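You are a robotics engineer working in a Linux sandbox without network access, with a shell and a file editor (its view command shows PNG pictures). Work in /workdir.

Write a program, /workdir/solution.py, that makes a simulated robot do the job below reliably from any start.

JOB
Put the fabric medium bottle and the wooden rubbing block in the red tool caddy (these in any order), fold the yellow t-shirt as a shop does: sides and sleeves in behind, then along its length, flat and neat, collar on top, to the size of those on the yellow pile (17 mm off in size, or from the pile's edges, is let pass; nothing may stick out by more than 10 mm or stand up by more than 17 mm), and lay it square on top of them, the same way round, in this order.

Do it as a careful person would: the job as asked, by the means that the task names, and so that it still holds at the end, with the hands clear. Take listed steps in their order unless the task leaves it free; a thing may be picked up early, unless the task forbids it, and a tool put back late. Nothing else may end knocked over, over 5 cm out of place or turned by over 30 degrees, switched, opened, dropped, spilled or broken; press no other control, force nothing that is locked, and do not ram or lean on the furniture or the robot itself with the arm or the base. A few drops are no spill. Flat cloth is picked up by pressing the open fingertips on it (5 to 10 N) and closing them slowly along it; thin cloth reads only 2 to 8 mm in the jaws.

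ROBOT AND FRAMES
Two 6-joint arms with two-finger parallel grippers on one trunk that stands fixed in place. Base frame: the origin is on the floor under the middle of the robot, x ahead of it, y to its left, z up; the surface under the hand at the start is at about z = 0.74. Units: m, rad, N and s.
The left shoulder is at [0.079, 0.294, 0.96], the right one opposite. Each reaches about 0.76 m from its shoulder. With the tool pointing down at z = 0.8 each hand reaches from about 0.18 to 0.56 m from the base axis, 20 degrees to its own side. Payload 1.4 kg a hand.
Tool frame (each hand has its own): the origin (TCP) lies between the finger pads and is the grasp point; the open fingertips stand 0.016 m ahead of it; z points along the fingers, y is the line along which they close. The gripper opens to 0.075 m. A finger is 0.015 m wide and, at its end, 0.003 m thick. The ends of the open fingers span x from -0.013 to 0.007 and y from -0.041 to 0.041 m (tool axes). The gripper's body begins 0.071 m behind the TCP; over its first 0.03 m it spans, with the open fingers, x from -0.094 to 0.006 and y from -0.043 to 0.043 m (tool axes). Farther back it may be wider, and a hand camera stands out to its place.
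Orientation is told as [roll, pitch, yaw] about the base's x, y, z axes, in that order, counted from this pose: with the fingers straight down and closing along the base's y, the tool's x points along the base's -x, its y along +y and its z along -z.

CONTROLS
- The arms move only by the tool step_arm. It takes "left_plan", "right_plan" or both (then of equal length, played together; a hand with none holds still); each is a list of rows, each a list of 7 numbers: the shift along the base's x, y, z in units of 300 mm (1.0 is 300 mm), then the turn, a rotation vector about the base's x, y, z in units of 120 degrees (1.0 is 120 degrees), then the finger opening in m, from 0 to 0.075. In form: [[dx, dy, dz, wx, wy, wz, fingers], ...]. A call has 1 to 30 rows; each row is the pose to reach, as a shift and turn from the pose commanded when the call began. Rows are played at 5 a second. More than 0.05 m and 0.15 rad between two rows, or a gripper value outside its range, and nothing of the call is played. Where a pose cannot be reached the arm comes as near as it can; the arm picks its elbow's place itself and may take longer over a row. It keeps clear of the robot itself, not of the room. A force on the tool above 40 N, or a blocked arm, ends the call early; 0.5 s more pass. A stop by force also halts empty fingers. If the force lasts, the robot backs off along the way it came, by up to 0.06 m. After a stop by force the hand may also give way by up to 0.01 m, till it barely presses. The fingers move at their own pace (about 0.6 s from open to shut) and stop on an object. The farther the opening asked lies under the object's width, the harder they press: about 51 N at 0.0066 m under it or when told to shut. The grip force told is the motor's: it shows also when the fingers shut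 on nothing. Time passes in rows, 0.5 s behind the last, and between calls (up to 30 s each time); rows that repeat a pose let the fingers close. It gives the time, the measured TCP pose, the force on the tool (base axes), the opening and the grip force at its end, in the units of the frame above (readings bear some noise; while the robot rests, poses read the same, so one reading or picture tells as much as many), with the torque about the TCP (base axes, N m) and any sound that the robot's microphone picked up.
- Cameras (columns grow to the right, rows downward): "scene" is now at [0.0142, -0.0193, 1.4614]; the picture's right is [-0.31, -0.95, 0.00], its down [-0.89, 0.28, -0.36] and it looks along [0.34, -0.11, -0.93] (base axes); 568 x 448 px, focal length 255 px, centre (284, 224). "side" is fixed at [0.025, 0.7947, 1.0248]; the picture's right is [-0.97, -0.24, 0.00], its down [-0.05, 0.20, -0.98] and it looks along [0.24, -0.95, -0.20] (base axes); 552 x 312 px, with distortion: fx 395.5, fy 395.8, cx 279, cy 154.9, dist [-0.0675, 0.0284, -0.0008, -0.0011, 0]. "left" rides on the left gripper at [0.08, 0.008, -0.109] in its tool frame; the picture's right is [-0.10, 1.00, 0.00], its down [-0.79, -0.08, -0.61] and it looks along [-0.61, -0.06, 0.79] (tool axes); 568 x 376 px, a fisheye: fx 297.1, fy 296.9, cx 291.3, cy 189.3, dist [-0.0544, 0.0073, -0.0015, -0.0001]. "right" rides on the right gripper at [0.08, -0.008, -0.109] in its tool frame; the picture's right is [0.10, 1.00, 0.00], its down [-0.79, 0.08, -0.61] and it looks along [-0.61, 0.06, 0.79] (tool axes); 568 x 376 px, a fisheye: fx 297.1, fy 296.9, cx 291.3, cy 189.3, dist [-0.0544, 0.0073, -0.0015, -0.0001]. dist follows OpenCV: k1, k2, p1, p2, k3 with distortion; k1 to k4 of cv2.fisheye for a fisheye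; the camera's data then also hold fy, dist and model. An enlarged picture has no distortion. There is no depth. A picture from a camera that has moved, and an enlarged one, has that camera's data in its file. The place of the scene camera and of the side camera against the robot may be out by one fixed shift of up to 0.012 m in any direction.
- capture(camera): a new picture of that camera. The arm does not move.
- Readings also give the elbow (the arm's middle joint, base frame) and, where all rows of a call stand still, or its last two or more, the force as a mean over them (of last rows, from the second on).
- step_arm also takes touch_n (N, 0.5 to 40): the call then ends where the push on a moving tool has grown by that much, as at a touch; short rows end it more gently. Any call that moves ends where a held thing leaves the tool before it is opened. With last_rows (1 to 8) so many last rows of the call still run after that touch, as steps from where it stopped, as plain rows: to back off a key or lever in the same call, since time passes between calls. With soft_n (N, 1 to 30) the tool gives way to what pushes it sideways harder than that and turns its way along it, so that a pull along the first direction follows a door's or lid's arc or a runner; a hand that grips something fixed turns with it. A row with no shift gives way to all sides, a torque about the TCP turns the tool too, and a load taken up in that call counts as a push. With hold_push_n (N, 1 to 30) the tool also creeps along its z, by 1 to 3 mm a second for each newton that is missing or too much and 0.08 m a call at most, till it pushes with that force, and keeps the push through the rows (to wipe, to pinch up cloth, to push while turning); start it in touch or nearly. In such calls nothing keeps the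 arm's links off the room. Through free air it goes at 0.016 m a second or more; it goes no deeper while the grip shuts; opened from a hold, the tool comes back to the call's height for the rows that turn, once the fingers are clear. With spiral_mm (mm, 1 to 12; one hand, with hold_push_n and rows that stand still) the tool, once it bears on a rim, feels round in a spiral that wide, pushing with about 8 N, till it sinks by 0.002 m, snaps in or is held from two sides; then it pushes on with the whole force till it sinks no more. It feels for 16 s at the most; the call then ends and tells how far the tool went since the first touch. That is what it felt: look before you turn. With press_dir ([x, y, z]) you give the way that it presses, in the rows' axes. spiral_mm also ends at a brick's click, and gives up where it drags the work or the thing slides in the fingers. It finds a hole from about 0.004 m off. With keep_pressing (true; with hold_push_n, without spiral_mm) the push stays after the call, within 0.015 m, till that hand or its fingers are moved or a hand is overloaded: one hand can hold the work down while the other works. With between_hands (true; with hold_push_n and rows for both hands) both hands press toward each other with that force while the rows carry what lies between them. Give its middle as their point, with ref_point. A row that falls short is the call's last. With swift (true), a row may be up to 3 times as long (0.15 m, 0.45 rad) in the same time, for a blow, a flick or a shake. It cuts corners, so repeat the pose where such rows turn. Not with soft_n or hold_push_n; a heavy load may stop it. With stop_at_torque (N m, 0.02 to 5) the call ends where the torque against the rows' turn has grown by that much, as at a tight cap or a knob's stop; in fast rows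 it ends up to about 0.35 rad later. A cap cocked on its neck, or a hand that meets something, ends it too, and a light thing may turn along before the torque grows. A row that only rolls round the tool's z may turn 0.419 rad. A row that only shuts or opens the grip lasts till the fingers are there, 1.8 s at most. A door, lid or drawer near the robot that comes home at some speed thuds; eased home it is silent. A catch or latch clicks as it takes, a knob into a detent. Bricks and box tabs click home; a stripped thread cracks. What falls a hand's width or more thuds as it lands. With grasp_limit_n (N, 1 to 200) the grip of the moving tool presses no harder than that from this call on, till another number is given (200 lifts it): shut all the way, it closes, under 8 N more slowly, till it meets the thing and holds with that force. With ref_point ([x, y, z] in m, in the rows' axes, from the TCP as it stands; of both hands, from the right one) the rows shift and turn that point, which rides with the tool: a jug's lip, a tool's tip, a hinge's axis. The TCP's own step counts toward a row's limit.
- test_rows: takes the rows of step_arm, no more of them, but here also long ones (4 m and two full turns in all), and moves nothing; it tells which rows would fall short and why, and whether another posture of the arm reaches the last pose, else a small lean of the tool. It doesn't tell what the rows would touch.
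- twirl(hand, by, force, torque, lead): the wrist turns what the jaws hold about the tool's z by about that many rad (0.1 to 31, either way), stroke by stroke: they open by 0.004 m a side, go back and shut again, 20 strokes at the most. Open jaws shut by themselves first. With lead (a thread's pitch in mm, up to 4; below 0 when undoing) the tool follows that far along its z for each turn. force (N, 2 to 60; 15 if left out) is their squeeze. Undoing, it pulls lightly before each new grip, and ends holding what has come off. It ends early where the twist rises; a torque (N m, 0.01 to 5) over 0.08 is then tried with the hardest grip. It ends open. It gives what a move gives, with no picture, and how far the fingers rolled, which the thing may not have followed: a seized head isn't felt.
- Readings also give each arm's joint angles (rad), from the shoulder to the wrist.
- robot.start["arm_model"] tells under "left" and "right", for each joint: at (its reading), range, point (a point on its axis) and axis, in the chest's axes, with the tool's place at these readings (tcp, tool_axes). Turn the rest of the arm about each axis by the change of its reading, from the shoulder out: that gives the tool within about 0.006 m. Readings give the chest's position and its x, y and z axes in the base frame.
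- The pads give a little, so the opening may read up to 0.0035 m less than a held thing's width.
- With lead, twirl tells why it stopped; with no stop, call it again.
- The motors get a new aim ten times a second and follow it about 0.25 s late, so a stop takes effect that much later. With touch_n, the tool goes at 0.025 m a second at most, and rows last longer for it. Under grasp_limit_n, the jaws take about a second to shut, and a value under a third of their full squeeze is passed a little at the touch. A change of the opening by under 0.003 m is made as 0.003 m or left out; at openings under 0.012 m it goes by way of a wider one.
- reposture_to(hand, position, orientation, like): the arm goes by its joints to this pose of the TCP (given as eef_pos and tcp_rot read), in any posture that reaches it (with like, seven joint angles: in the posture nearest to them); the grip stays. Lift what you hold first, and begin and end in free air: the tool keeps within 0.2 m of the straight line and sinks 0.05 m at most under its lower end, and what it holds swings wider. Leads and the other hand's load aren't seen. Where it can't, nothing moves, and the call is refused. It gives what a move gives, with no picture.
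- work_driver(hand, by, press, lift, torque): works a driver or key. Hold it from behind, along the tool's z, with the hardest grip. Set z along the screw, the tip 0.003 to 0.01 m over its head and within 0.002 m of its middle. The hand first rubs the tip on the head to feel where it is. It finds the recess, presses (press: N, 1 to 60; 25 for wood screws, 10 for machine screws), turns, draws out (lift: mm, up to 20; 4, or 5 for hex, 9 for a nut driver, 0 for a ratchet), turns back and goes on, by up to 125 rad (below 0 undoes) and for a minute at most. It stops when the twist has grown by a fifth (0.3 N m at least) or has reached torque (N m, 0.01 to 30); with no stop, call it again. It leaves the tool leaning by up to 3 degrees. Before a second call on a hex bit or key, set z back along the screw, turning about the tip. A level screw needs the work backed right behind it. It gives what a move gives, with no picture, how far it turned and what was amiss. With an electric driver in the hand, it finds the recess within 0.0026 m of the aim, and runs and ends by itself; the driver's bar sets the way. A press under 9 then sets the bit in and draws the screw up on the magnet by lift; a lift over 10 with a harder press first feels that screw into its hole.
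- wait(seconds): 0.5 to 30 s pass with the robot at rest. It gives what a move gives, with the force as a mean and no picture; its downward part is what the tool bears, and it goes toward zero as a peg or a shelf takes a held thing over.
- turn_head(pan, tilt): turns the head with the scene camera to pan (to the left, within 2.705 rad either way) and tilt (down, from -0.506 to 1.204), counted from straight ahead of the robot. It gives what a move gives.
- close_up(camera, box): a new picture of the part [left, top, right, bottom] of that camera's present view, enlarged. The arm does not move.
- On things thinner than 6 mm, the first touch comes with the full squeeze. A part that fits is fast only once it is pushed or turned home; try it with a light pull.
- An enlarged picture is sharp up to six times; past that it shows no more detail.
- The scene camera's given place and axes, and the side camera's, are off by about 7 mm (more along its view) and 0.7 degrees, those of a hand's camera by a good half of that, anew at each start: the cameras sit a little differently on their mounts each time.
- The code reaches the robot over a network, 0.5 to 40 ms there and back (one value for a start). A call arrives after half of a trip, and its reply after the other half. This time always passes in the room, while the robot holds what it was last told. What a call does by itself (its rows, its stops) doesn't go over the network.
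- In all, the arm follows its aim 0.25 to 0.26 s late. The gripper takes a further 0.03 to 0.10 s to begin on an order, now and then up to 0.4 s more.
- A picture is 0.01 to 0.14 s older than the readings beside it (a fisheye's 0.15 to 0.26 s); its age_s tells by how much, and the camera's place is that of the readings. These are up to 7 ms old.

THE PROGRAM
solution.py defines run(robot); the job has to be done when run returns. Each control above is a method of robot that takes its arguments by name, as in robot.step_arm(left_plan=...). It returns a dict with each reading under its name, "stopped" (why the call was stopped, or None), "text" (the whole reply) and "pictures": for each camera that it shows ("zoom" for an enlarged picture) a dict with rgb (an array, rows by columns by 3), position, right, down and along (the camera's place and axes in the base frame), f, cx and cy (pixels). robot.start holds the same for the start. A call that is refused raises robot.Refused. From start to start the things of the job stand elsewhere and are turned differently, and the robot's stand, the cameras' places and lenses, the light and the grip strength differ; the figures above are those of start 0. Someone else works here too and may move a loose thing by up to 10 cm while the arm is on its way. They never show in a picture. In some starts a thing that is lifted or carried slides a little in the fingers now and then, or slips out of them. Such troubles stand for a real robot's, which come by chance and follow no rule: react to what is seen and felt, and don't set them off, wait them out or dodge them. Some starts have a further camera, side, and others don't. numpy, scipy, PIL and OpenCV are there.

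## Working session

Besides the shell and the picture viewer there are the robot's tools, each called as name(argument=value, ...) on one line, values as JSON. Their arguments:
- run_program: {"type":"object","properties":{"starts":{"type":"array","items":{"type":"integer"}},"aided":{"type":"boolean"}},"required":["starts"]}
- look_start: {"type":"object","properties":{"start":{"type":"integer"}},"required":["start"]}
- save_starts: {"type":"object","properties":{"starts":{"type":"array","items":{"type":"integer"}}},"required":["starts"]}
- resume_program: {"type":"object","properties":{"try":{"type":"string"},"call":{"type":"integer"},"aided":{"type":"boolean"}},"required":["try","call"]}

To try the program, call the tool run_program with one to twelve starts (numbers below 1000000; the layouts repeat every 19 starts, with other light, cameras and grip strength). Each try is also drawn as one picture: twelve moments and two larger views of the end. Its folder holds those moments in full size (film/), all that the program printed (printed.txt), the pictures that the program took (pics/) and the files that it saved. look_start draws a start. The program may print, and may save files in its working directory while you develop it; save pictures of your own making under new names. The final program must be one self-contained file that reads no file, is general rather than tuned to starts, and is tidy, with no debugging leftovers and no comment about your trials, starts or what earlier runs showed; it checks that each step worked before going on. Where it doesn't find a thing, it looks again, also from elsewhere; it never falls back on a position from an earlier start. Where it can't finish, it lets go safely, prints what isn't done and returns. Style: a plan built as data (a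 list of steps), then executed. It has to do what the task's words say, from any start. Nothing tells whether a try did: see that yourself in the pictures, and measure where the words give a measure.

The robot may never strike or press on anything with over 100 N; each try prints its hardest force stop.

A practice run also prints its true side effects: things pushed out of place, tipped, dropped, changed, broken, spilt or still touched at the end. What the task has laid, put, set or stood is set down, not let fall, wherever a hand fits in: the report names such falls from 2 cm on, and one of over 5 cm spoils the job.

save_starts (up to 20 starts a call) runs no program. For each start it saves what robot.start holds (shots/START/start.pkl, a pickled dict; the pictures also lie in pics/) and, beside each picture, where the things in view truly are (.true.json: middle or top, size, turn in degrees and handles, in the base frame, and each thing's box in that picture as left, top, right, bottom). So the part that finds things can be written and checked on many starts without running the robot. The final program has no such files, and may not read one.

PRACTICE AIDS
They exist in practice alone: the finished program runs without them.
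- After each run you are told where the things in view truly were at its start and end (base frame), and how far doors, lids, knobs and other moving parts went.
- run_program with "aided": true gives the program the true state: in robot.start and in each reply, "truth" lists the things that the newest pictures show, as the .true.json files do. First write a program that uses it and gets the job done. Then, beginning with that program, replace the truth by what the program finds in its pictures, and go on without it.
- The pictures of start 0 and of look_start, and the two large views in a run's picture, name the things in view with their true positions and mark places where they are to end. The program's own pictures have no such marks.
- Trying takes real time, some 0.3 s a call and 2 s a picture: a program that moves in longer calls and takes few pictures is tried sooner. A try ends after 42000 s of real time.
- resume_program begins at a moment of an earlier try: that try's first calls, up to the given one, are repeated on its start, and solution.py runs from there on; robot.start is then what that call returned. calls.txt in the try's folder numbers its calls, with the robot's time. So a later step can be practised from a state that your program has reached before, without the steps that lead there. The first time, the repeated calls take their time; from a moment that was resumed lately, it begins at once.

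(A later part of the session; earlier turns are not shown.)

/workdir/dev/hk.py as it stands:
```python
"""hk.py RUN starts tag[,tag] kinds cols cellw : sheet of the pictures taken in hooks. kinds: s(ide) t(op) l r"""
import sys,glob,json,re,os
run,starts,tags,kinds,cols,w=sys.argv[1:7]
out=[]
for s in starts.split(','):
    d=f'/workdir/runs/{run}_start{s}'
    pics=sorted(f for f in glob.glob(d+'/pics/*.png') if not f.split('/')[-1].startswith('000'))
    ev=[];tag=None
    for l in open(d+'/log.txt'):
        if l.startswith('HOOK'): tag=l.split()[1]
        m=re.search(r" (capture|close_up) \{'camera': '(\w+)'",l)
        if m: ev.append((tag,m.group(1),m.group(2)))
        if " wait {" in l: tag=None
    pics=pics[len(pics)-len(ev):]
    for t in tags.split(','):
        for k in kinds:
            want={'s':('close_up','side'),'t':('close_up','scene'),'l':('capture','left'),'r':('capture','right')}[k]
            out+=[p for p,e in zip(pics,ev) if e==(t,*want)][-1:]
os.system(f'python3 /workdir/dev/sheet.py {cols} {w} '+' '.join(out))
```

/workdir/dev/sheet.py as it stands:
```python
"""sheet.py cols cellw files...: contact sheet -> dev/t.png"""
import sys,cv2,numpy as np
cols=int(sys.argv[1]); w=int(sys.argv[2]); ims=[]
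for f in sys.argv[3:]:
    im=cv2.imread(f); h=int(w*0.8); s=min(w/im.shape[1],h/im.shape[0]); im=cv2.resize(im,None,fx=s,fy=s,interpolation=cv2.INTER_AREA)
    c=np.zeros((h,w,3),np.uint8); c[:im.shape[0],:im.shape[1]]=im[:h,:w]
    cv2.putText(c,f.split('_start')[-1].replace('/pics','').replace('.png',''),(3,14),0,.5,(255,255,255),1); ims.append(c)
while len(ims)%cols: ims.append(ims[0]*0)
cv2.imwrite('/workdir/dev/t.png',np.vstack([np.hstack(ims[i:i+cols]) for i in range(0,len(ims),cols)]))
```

View /workdir/dev/t.png

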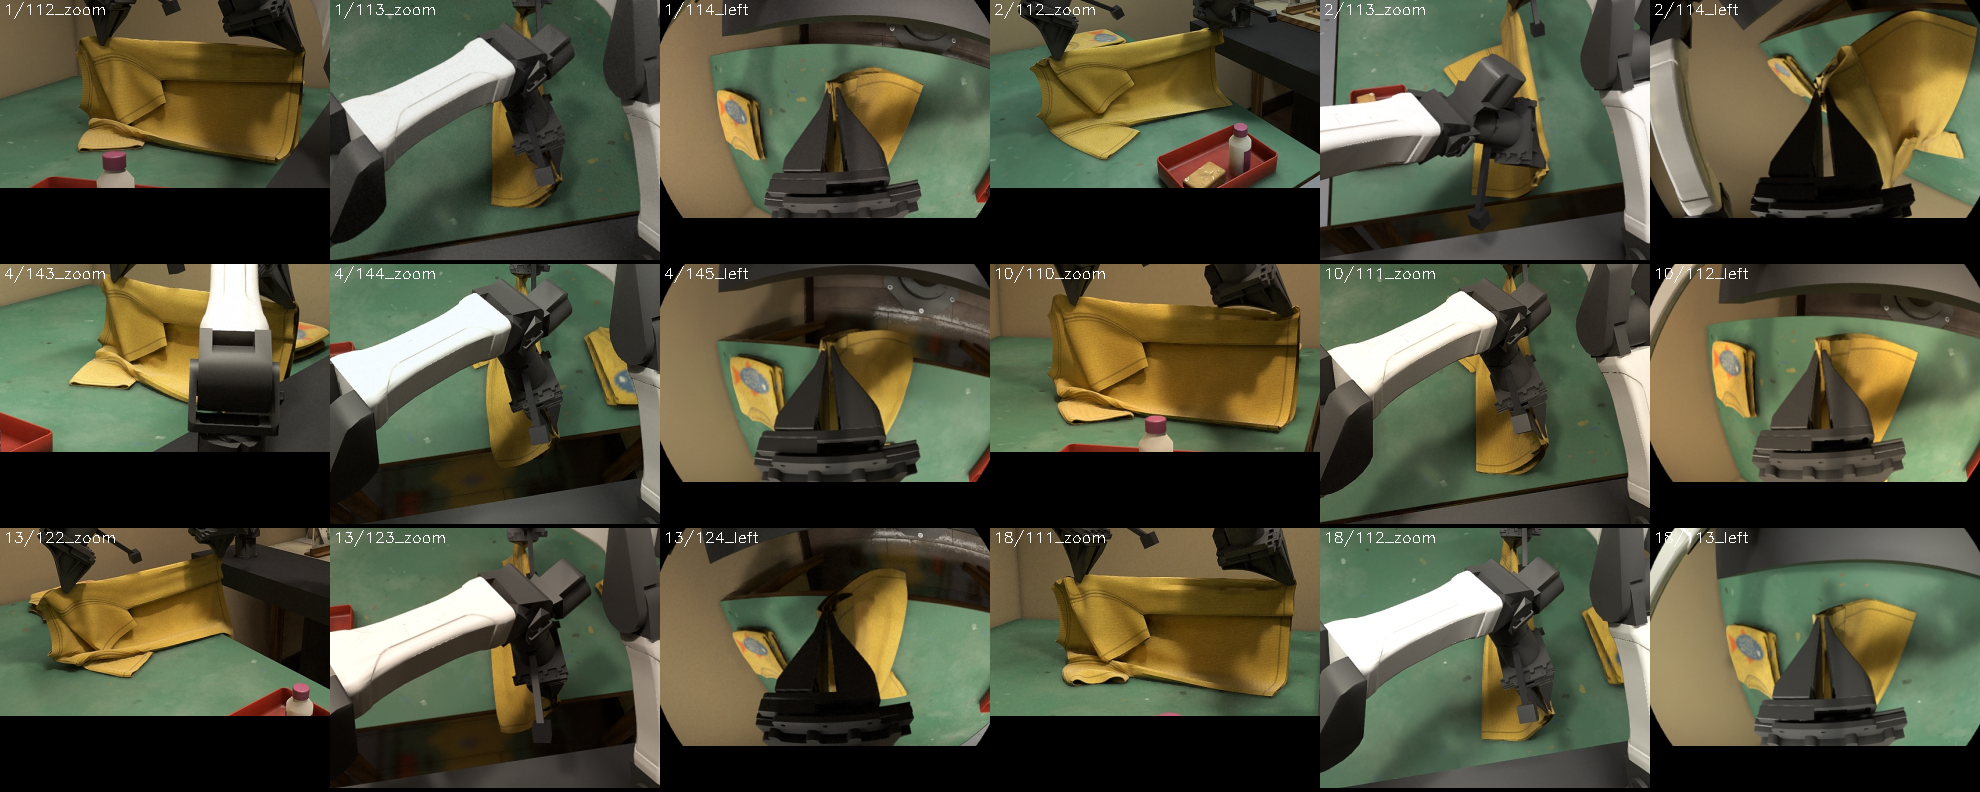

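```bash
cd /workdir; python3 dev/hk.py 031 1,2,4,10,13,18 back,folded,pinched,lifted st 5 400; for s in 1 2 4 10 13 18; do echo "== $s"; grep "TRUTH \(reversal\|folded\|pinched\) yellow\|^held\|grip<pinch\|measure_shirt" runs/031_start$s/log.txt | sed -e 's/array//g' -e "s/yellow t-shirt {'centre'//" -e 's/np.float64//g' -e 's/rt=[0-9]* grip<pinch n=1//' | cut -c1-340; done
```

```text
== 1
#75 t=84.8  L p=[ 0.2596 -0.1002  0.7436] e=[-3  2  6] lean=[ 1 -3 -2] F=[2.5, -4.5, 8.2] w=0.0038 g=16.4
#87 t=96.2  R p=[ 0.614  -0.09    0.7483] e=[4 0 6] lean=[-2 30 -3] F=[-6.3, -2.8, 7.0] w=0.0035 g=57.4
TRUTH reversal : [0.465, -0.201, 0.815], 'corners': [[0.23, -0.208, 0.898], [0.677, -0.238, 0.882], [0.583, -0.08, 0.742], [0.252, -0.099, 0.742]], 'top_z': 0.919, 'own_corners': [[0.23, -0.189, 0.854], [0.25, -0.11, 0.742], [0.591, -0.089, 0.741], [0.571, -0.194, 0.763]], 'lies_open': 0.33, 'neck': [0.661, -0.229, 0.828]}
   > measure_shirt (Frame(origin=([ 0.6812, -0.1266]), angle=(-7.123935464584211)), (0.19343329646605562))
held {'left': ([-0.2253,  0.0509]), 'right': ([-0.2276, -0.0548])}
#133 t=144.5  L p=[ 0.4639 -0.0481  0.7495] e=[ 3 -5  6] lean=[-98  40   1] F=[-4.3, 3.6, 7.9] w=0.0067 g=12.9
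#133 t=144.5  R p=[ 0.4485 -0.1528  0.7484] e=[2 4 6] lean=[78 37  1] F=[-3.1, -0.8, 8.1] w=0.0075 g=8.6
TRUTH folded : [0.348, -0.083, 0.752], 'corners': [[0.246, -0.163, 0.746], [0.454, -0.183, 0.752], [0.478, -0.004, 0.748], [0.267, 0.021, 0.752]], 'top_z': 0.775, 'own_corners': [[0.432, -0.058, 0.742], [0.417, -0.137, 0.749], [0.398, -0.076, 0.747], [0.389, -0.134, 0.754]], 'lies_open': 0.31, 'neck': [0.475, -0.095, 0.742]}
   > measure_shirt (Frame(origin=([ 0.4739, -0.1113]), angle=(-10.117060655379452)), (0.20260394768528603))
   > measure_shirt (Frame(origin=([ 0.4745, -0.1108]), angle=(-9.879626092179329)), (0.20273659406235756))
#188 t=204.9  L p=[ 0.4212 -0.0487  0.7469] e=[-5 -3  6] lean=[-98  39  -1] F=[-4.2, 2.8, 8.5] w=0.002 g=57.1
#188 t=204.9  R p=[ 0.4051 -0.1512  0.7487] e=[0 4 6] lean=[78 33  2] F=[-3.6, -0.4, 7.1] w=0.0078 g=25.3
held {'left': ([-0.0603,  0.0525]), 'right': ([-0.0619, -0.0513])}
#197 t=216.9  L p=[ 0.4241 -0.0487  0.7466] e=[-2 -3  6] lean=[-98  39   0] F=[-0.7, 0.3, 8.5] w=0.0043 g=14.4
TRUTH pinched : [0.362, -0.086, 0.752], 'corners': [[0.257, -0.165, 0.752], [0.464, -0.168, 0.743], [0.483, -0.017, 0.741], [0.299, 0.023, 0.754]], 'top_z': 0.781, 'own_corners': [[0.431, -0.069, 0.742], [0.42, -0.132, 0.748], [0.408, -0.078, 0.75], [0.402, -0.134, 0.751]], 'lies_open': 0.27, 'neck': [0.473, -0.111, 0.742]}
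== 2
#74 t=85.3  L p=[ 0.3321 -0.2024  0.7468] e=[ 4 -2  6] lean=[-30  24  -3] F=[0.8, -2.6, 8.2] w=0.0043 g=6.2
#86 t=97.2  R p=[ 0.6556 -0.1838  0.7484] e=[5 3 6] lean=[ 1 32  0] F=[-11.8, -2.8, 8.7] w=0.0035 g=51.6
TRUTH reversal : [0.469, -0.198, 0.813], 'corners': [[0.237, -0.202, 0.88], [0.687, -0.232, 0.789], [0.609, -0.074, 0.741], [0.267, -0.082, 0.742]], 'top_z': 0.916, 'own_corners': [[0.224, -0.174, 0.87], [0.264, -0.094, 0.742], [0.609, -0.074, 0.741], [0.567, -0.211, 0.764]], 'lies_open': 0.37, 'neck': [0.665, -0.234, 0.84]}
   > measure_shirt (Frame(origin=([ 0.6909, -0.1204]), angle=(-6.374635087738719)), (0.17906838155558025))
held {'left': ([-0.2309,  0.0513]), 'right': ([-0.2272, -0.0539])}
#123 t=141.4  L p=[ 0.4671 -0.0438  0.7474] e=[ 0 -3  6] lean=[-98  33  -1] F=[-0.7, -0.1, 8.4] w=0.0036 g=14.9
#123 t=141.4  R p=[ 0.4591 -0.1488  0.7481] e=[3 3 6] lean=[78 37 -4] F=[-1.2, -0.9, 8.6] w=0.004 g=46.7
TRUTH folded : [0.345, -0.08, 0.754], 'corners': [[0.243, -0.151, 0.759], [0.444, -0.201, 0.743], [0.471, -0.011, 0.751], [0.282, 0.033, 0.751]], 'top_z': 0.782, 'own_corners': [[0.366, 0.01, 0.741], [0.376, -0.102, 0.742], [0.406, -0.043, 0.741], [0.383, -0.127, 0.76]], 'lies_open': 0.31, 'neck': [0.468, -0.108, 0.742]}
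   > measure_shirt (Frame(origin=([ 0.4791, -0.1216]), angle=(-19.332461318198263)), (0.20195099998656743))
   > measure_shirt (Frame(origin=([ 0.4782, -0.1222]), angle=(-19.590723456307686)), (0.20214874146166248))
held {'left': ([-0.0597,  0.0511]), 'right': ([-0.0578, -0.0487])}
#170 t=198.0  L p=[ 0.4392 -0.0541  0.7476] e=[-2 -3  6] lean=[-98  33  -1] F=[-5.4, 3.6, 7.9] w=0.0048 g=15.0
#170 t=198.0  R p=[ 0.4074 -0.1487  0.7481] e=[3 3 6] lean=[78 33 -3] F=[-1.7, -0.5, 9.0] w=0.0041 g=51.1
TRUTH pinched : [0.355, -0.083, 0.753], 'corners': [[0.257, -0.156, 0.767], [0.427, -0.193, 0.747], [0.474, -0.024, 0.751], [0.287, 0.026, 0.758]], 'top_z': 0.786, 'own_corners': [[0.369, 0.008, 0.741], [0.378, -0.101, 0.741], [0.42, -0.048, 0.74], [0.394, -0.127, 0.749]], 'lies_open': 0.28, 'neck': [0.462, -0.112, 0.742]}
== 4
#104 t=100.6  L p=[ 0.3645 -0.0566  0.7431] e=[-3 -2  6] lean=[ 1 -1 -3] F=[-5.6, 6.3, 7.2] w=0.003 g=52.9
#116 t=114.1  R p=[0.6071 0.0008 0.7493] e=[9 1 6] lean=[-5 41 -3] F=[-11.2, -8.6, 7.5] w=0.0034 g=53.2
TRUTH reversal : [0.473, -0.187, 0.809], 'corners': [[0.239, -0.199, 0.887], [0.683, -0.243, 0.864], [0.595, -0.055, 0.742], [0.26, -0.112, 0.719]], 'top_z': 0.919, 'own_corners': [[0.241, -0.186, 0.854], [0.277, -0.127, 0.707], [0.595, -0.055, 0.742], [0.589, -0.197, 0.754]], 'lies_open': 0.36, 'neck': [0.668, -0.232, 0.811]}
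   > measure_shirt (Frame(origin=([ 0.7045, -0.1079]), angle=(-5.443320230687014)), (0.16667053324063727))
held {'left': ([-0.2235,  0.0497]), 'right': ([-0.226 , -0.0499])}
#153 t=155.0  L p=[ 0.4867 -0.0372  0.749 ] e=[ 2 -5  6] lean=[-99  40   3] F=[1.3, 0.6, 8.5] w=0.0065 g=29.2
#153 t=155.0  R p=[ 0.4747 -0.136   0.7482] e=[1 6 6] lean=[78 38  1] F=[-0.6, -1.5, 8.6] w=0.0042 g=53.1
TRUTH folded : [0.352, -0.06, 0.751], 'corners': [[0.262, 0.033, 0.743], [0.264, -0.139, 0.746], [0.492, -0.15, 0.744], [0.485, 0.006, 0.744]], 'top_z': 0.781, 'own_corners': [[0.405, -0.005, 0.744], [0.396, -0.088, 0.744], [0.395, -0.004, 0.748], [0.4, -0.116, 0.763]], 'lies_open': 0.3, 'neck': [0.484, -0.094, 0.742]}
   > measure_shirt (Frame(origin=([ 0.4904, -0.1021]), angle=(-14.446197549928536)), (0.19060650086023506))
   > measure_shirt (Frame(origin=([ 0.49  , -0.1058]), angle=(-15.957417534765938)), (0.19113037980242567))
held {'left': ([-0.0567,  0.0527]), 'right': ([-0.0596, -0.0507])}
#228 t=227.7  L p=[ 0.4499 -0.0395  0.7488] e=[ 3 -6  6] lean=[-98  39   2] F=[-6.6, 3.4, 8.5] w=0.0061 g=5.7
#228 t=227.7  R p=[ 0.4187 -0.1381  0.7476] e=[1 3 6] lean=[78 33  1] F=[-0.9, -0.5, 7.7] w=0.0055 g=7.3
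TRUTH pinched : [0.358, -0.064, 0.751], 'corners': [[0.27, -0.147, 0.751], [0.471, -0.159, 0.748], [0.48, -0.017, 0.749], [0.267, 0.028, 0.752]], 'top_z': 0.777, 'own_corners': [[0.407, -0.006, 0.742], [0.404, -0.088, 0.743], [0.4, -0.007, 0.746], [0.409, -0.114, 0.748]], 'lies_open': 0.27, 'neck': [0.474, -0.102, 0.742]}
== 10
#73 t=79.5  L p=[ 0.2652 -0.1042  0.7432] e=[-3  0  6] lean=[ 0 -3 -3] F=[3.5, -3.6, 9.4] w=0.0036 g=18.8
#86 t=92.2  R p=[ 0.6086 -0.0846  0.748 ] e=[3 1 6] lean=[-3 29  3] F=[-2.9, -0.9, 8.5] w=0.0033 g=56.5
TRUTH reversal : [0.457, -0.192, 0.815], 'corners': [[0.224, -0.196, 0.85], [0.665, -0.242, 0.884], [0.573, -0.075, 0.742], [0.244, -0.085, 0.752]], 'top_z': 0.921, 'own_corners': [[0.226, -0.174, 0.857], [0.241, -0.101, 0.742], [0.573, -0.075, 0.742], [0.573, -0.194, 0.767]], 'lies_open': 0.34, 'neck': [0.654, -0.233, 0.829]}
   > measure_shirt (Frame(origin=([ 0.6739, -0.1233]), angle=(-6.7638894494491275)), (0.1899956277897109))
held {'left': ([-0.2245,  0.0524]), 'right': ([-0.2243, -0.0516])}
#133 t=143.0  L p=[ 0.4571 -0.0448  0.7503] e=[ 1 -4  6] lean=[-98  39   3] F=[-0.7, 2.0, 8.9] w=0.0063 g=20.3
#133 t=143.0  R p=[ 0.4451 -0.1481  0.748 ] e=[4 4 6] lean=[78 38 -3] F=[2.6, -1.0, 8.9] w=0.0039 g=57.2
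TRUTH folded : [0.335, -0.078, 0.753], 'corners': [[0.234, -0.165, 0.761], [0.437, -0.176, 0.756], [0.451, 0.019, 0.749], [0.251, 0.022, 0.751]], 'top_z': 0.78, 'own_corners': [[0.357, -0.045, 0.741], [0.348, -0.118, 0.741], [0.385, -0.071, 0.743], [0.391, -0.112, 0.751]], 'lies_open': 0.31, 'neck': [0.457, -0.091, 0.742]}
   > measure_shirt (Frame(origin=([ 0.4651, -0.096 ]), angle=(-4.185916126917585)), (0.20942503237020763))
   > measure_shirt (Frame(origin=([ 0.4654, -0.0966]), angle=(-4.52385999641599)), (0.20977865849574812))
held {'left': ([-0.0589,  0.0503]), 'right': ([-0.0595, -0.052 ])}
#179 t=196.0  L p=[ 0.4107 -0.0418  0.7483] e=[ 1 -4  6] lean=[-98  37   5] F=[-2.0, 1.7, 6.9] w=0.0057 g=7.1
#179 t=196.0  R p=[ 0.402  -0.1438  0.7448] e=[0 2 6] lean=[78 33 -3] F=[-1.9, -1.3, 7.2] w=0.0057 g=6.9
TRUTH pinched : [0.343, -0.08, 0.752], 'corners': [[0.249, -0.17, 0.761], [0.437, -0.166, 0.754], [0.454, 0.001, 0.753], [0.257, 0.018, 0.762]], 'top_z': 0.781, 'own_corners': [[0.358, -0.045, 0.741], [0.351, -0.118, 0.741], [0.391, -0.071, 0.741], [0.398, -0.112, 0.744]], 'lies_open': 0.28, 'neck': [0.454, -0.092, 0.747]}
== 13
#78 t=81.8  L p=[ 0.3662 -0.048   0.7426] e=[-3  1  6] lean=[-1 -1  0] F=[-5.2, 6.3, 6.9] w=0.0029 g=49.7
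#96 t=103.7  R p=[0.6037 0.0069 0.7497] e=[6 3 6] lean=[-7 45  4] F=[0.7, 2.3, 8.4] w=0.0032 g=24.0
TRUTH reversal : [0.468, -0.2, 0.811], 'corners': [[0.24, -0.211, 0.875], [0.673, -0.256, 0.867], [0.578, -0.087, 0.743], [0.255, -0.124, 0.714]], 'top_z': 0.917, 'own_corners': [[0.241, -0.187, 0.852], [0.261, -0.129, 0.705], [0.578, -0.087, 0.743], [0.577, -0.201, 0.75]], 'lies_open': 0.29, 'neck': [0.665, -0.229, 0.821]}
   > measure_shirt (Frame(origin=([ 0.6923, -0.1039]), angle=(-4.3091871432044675)), (0.1645249556482329))
held {'left': ([-0.2254,  0.0476]), 'right': ([-0.2262, -0.0533])}
#141 t=149.1  L p=[ 0.4711 -0.0395  0.7501] e=[ 1 -9  6] lean=[-99  40  -1] F=[2.7, -0.1, 8.1] w=0.0041 g=55.4
#141 t=149.1  R p=[ 0.4627 -0.14    0.7473] e=[2 3 6] lean=[78 37  0] F=[-0.4, -0.7, 8.9] w=0.0077 g=10.4
TRUTH folded : [0.341, -0.077, 0.75], 'corners': [[0.247, -0.15, 0.741], [0.478, -0.149, 0.742], [0.469, -0.008, 0.749], [0.25, 0.006, 0.737]], 'top_z': 0.778, 'own_corners': [[0.358, -0.016, 0.741], [0.367, -0.11, 0.741], [0.385, -0.052, 0.754], [0.385, -0.14, 0.77]], 'lies_open': 0.27, 'neck': [0.466, -0.094, 0.742]}
   > measure_shirt (Frame(origin=([ 0.4747, -0.0905]), angle=(-9.171200632398701)), (0.18121413926051141))
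   > measure_shirt (Frame(origin=([ 0.4749, -0.0931]), angle=(-10.149940651385881)), (0.18076954900174327))
#198 t=211.3  L p=[ 0.4254 -0.0309  0.7486] e=[ 1 -5  6] lean=[-98  40  -1] F=[-1.5, 2.7, 7.9] w=0.0079 g=12.9
#198 t=211.3  R p=[ 0.405  -0.134   0.7413] e=[-5  1  6] lean=[78 32  1] F=[-4.2, -2.0, 9.6] w=0.0 g=34.0
held {'left': ([-0.0597,  0.0522]), 'right': ([-0.0603, -0.0501])}
#208 t=224.5  R p=[ 0.4067 -0.1318  0.7458] e=[-3  3  6] lean=[78 33  0] F=[0.7, -0.9, 8.3] w=0.0038 g=19.7
TRUTH pinched : [0.347, -0.072, 0.751], 'corners': [[0.259, -0.147, 0.735], [0.442, -0.156, 0.744], [0.453, -0.007, 0.741], [0.267, 0.022, 0.751]], 'top_z': 0.777, 'own_corners': [[0.36, -0.013, 0.741], [0.359, -0.101, 0.741], [0.391, -0.053, 0.747], [0.388, -0.131, 0.75]], 'lies_open': 0.23, 'neck': [0.455, -0.095, 0.751]}
== 18
#73 t=79.9  L p=[ 0.2156 -0.0023  0.7441] e=[-4  2  6] lean=[ 0 -7 -1] F=[0.3, 1.9, 8.2] w=0.0036 g=20.1
#86 t=93.0  R p=[0.5853 0.0024 0.749 ] e=[5 2 6] lean=[-3 36 -2] F=[-7.2, -5.9, 7.9] w=0.0036 g=57.6
TRUTH reversal : [0.453, -0.199, 0.813], 'corners': [[0.22, -0.209, 0.861], [0.665, -0.242, 0.777], [0.58, -0.099, 0.742], [0.239, -0.096, 0.743]], 'top_z': 0.915, 'own_corners': [[0.218, -0.189, 0.85], [0.236, -0.107, 0.742], [0.571, -0.09, 0.741], [0.551, -0.183, 0.762]], 'lies_open': 0.33, 'neck': [0.651, -0.237, 0.828]}
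   > measure_shirt (Frame(origin=([ 0.6837, -0.1135]), angle=(-5.807118421762196)), (0.18398349992728616))
held {'left': ([-0.2237,  0.0511]), 'right': ([-0.2251, -0.0522])}
#142 t=148.2  L p=[ 0.4663 -0.04    0.7484] e=[ 2 -6  6] lean=[-98  40   4] F=[-1.8, 0.7, 9.0] w=0.0077 g=9.2
#142 t=148.2  R p=[ 0.4545 -0.1426  0.7485] e=[2 3 6] lean=[78 38 -4] F=[1.6, -1.2, 8.6] w=0.0048 g=58.0
TRUTH folded : [0.338, -0.077, 0.753], 'corners': [[0.255, 0.013, 0.752], [0.24, -0.16, 0.759], [0.453, -0.167, 0.758], [0.451, 0.02, 0.751]], 'top_z': 0.78, 'own_corners': [[0.361, -0.051, 0.741], [0.369, -0.117, 0.741], [0.389, -0.051, 0.746], [0.39, -0.113, 0.756]], 'lies_open': 0.3, 'neck': [0.461, -0.079, 0.742]}
   > measure_shirt (Frame(origin=([ 0.4705, -0.0837]), angle=(-1.4959220103607649)), (0.19781272232613745))
   > measure_shirt (Frame(origin=([ 0.4702, -0.0836]), angle=(-1.443074081777092)), (0.1978695234298857))
#198 t=207.0  L p=[ 0.4092 -0.0291  0.7446] e=[-1 -3  6] lean=[-98  39   2] F=[-4.1, 1.9, 8.6] w=0.0 g=44.6
#198 t=207.0  R p=[ 0.4086 -0.136   0.7459] e=[2 4 6] lean=[78 33 -3] F=[-3.9, -1.1, 7.2] w=0.0058 g=7.3
held {'left': ([-0.0595,  0.052 ]), 'right': ([-0.0602, -0.0538])}
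#215 t=222.0  L p=[ 0.412  -0.0301  0.749 ] e=[ 4 -4  6] lean=[-98  40   3] F=[-2.2, 1.4, 7.8] w=0.005 g=58.0
TRUTH pinched : [0.351, -0.079, 0.753], 'corners': [[0.252, -0.163, 0.76], [0.439, -0.164, 0.755], [0.453, -0.009, 0.742], [0.276, 0.021, 0.761]], 'top_z': 0.782, 'own_corners': [[0.349, -0.056, 0.742], [0.371, -0.118, 0.741], [0.391, -0.055, 0.741], [0.402, -0.113, 0.745]], 'lies_open': 0.26, 'neck': [0.459, -0.08, 0.742]}
```

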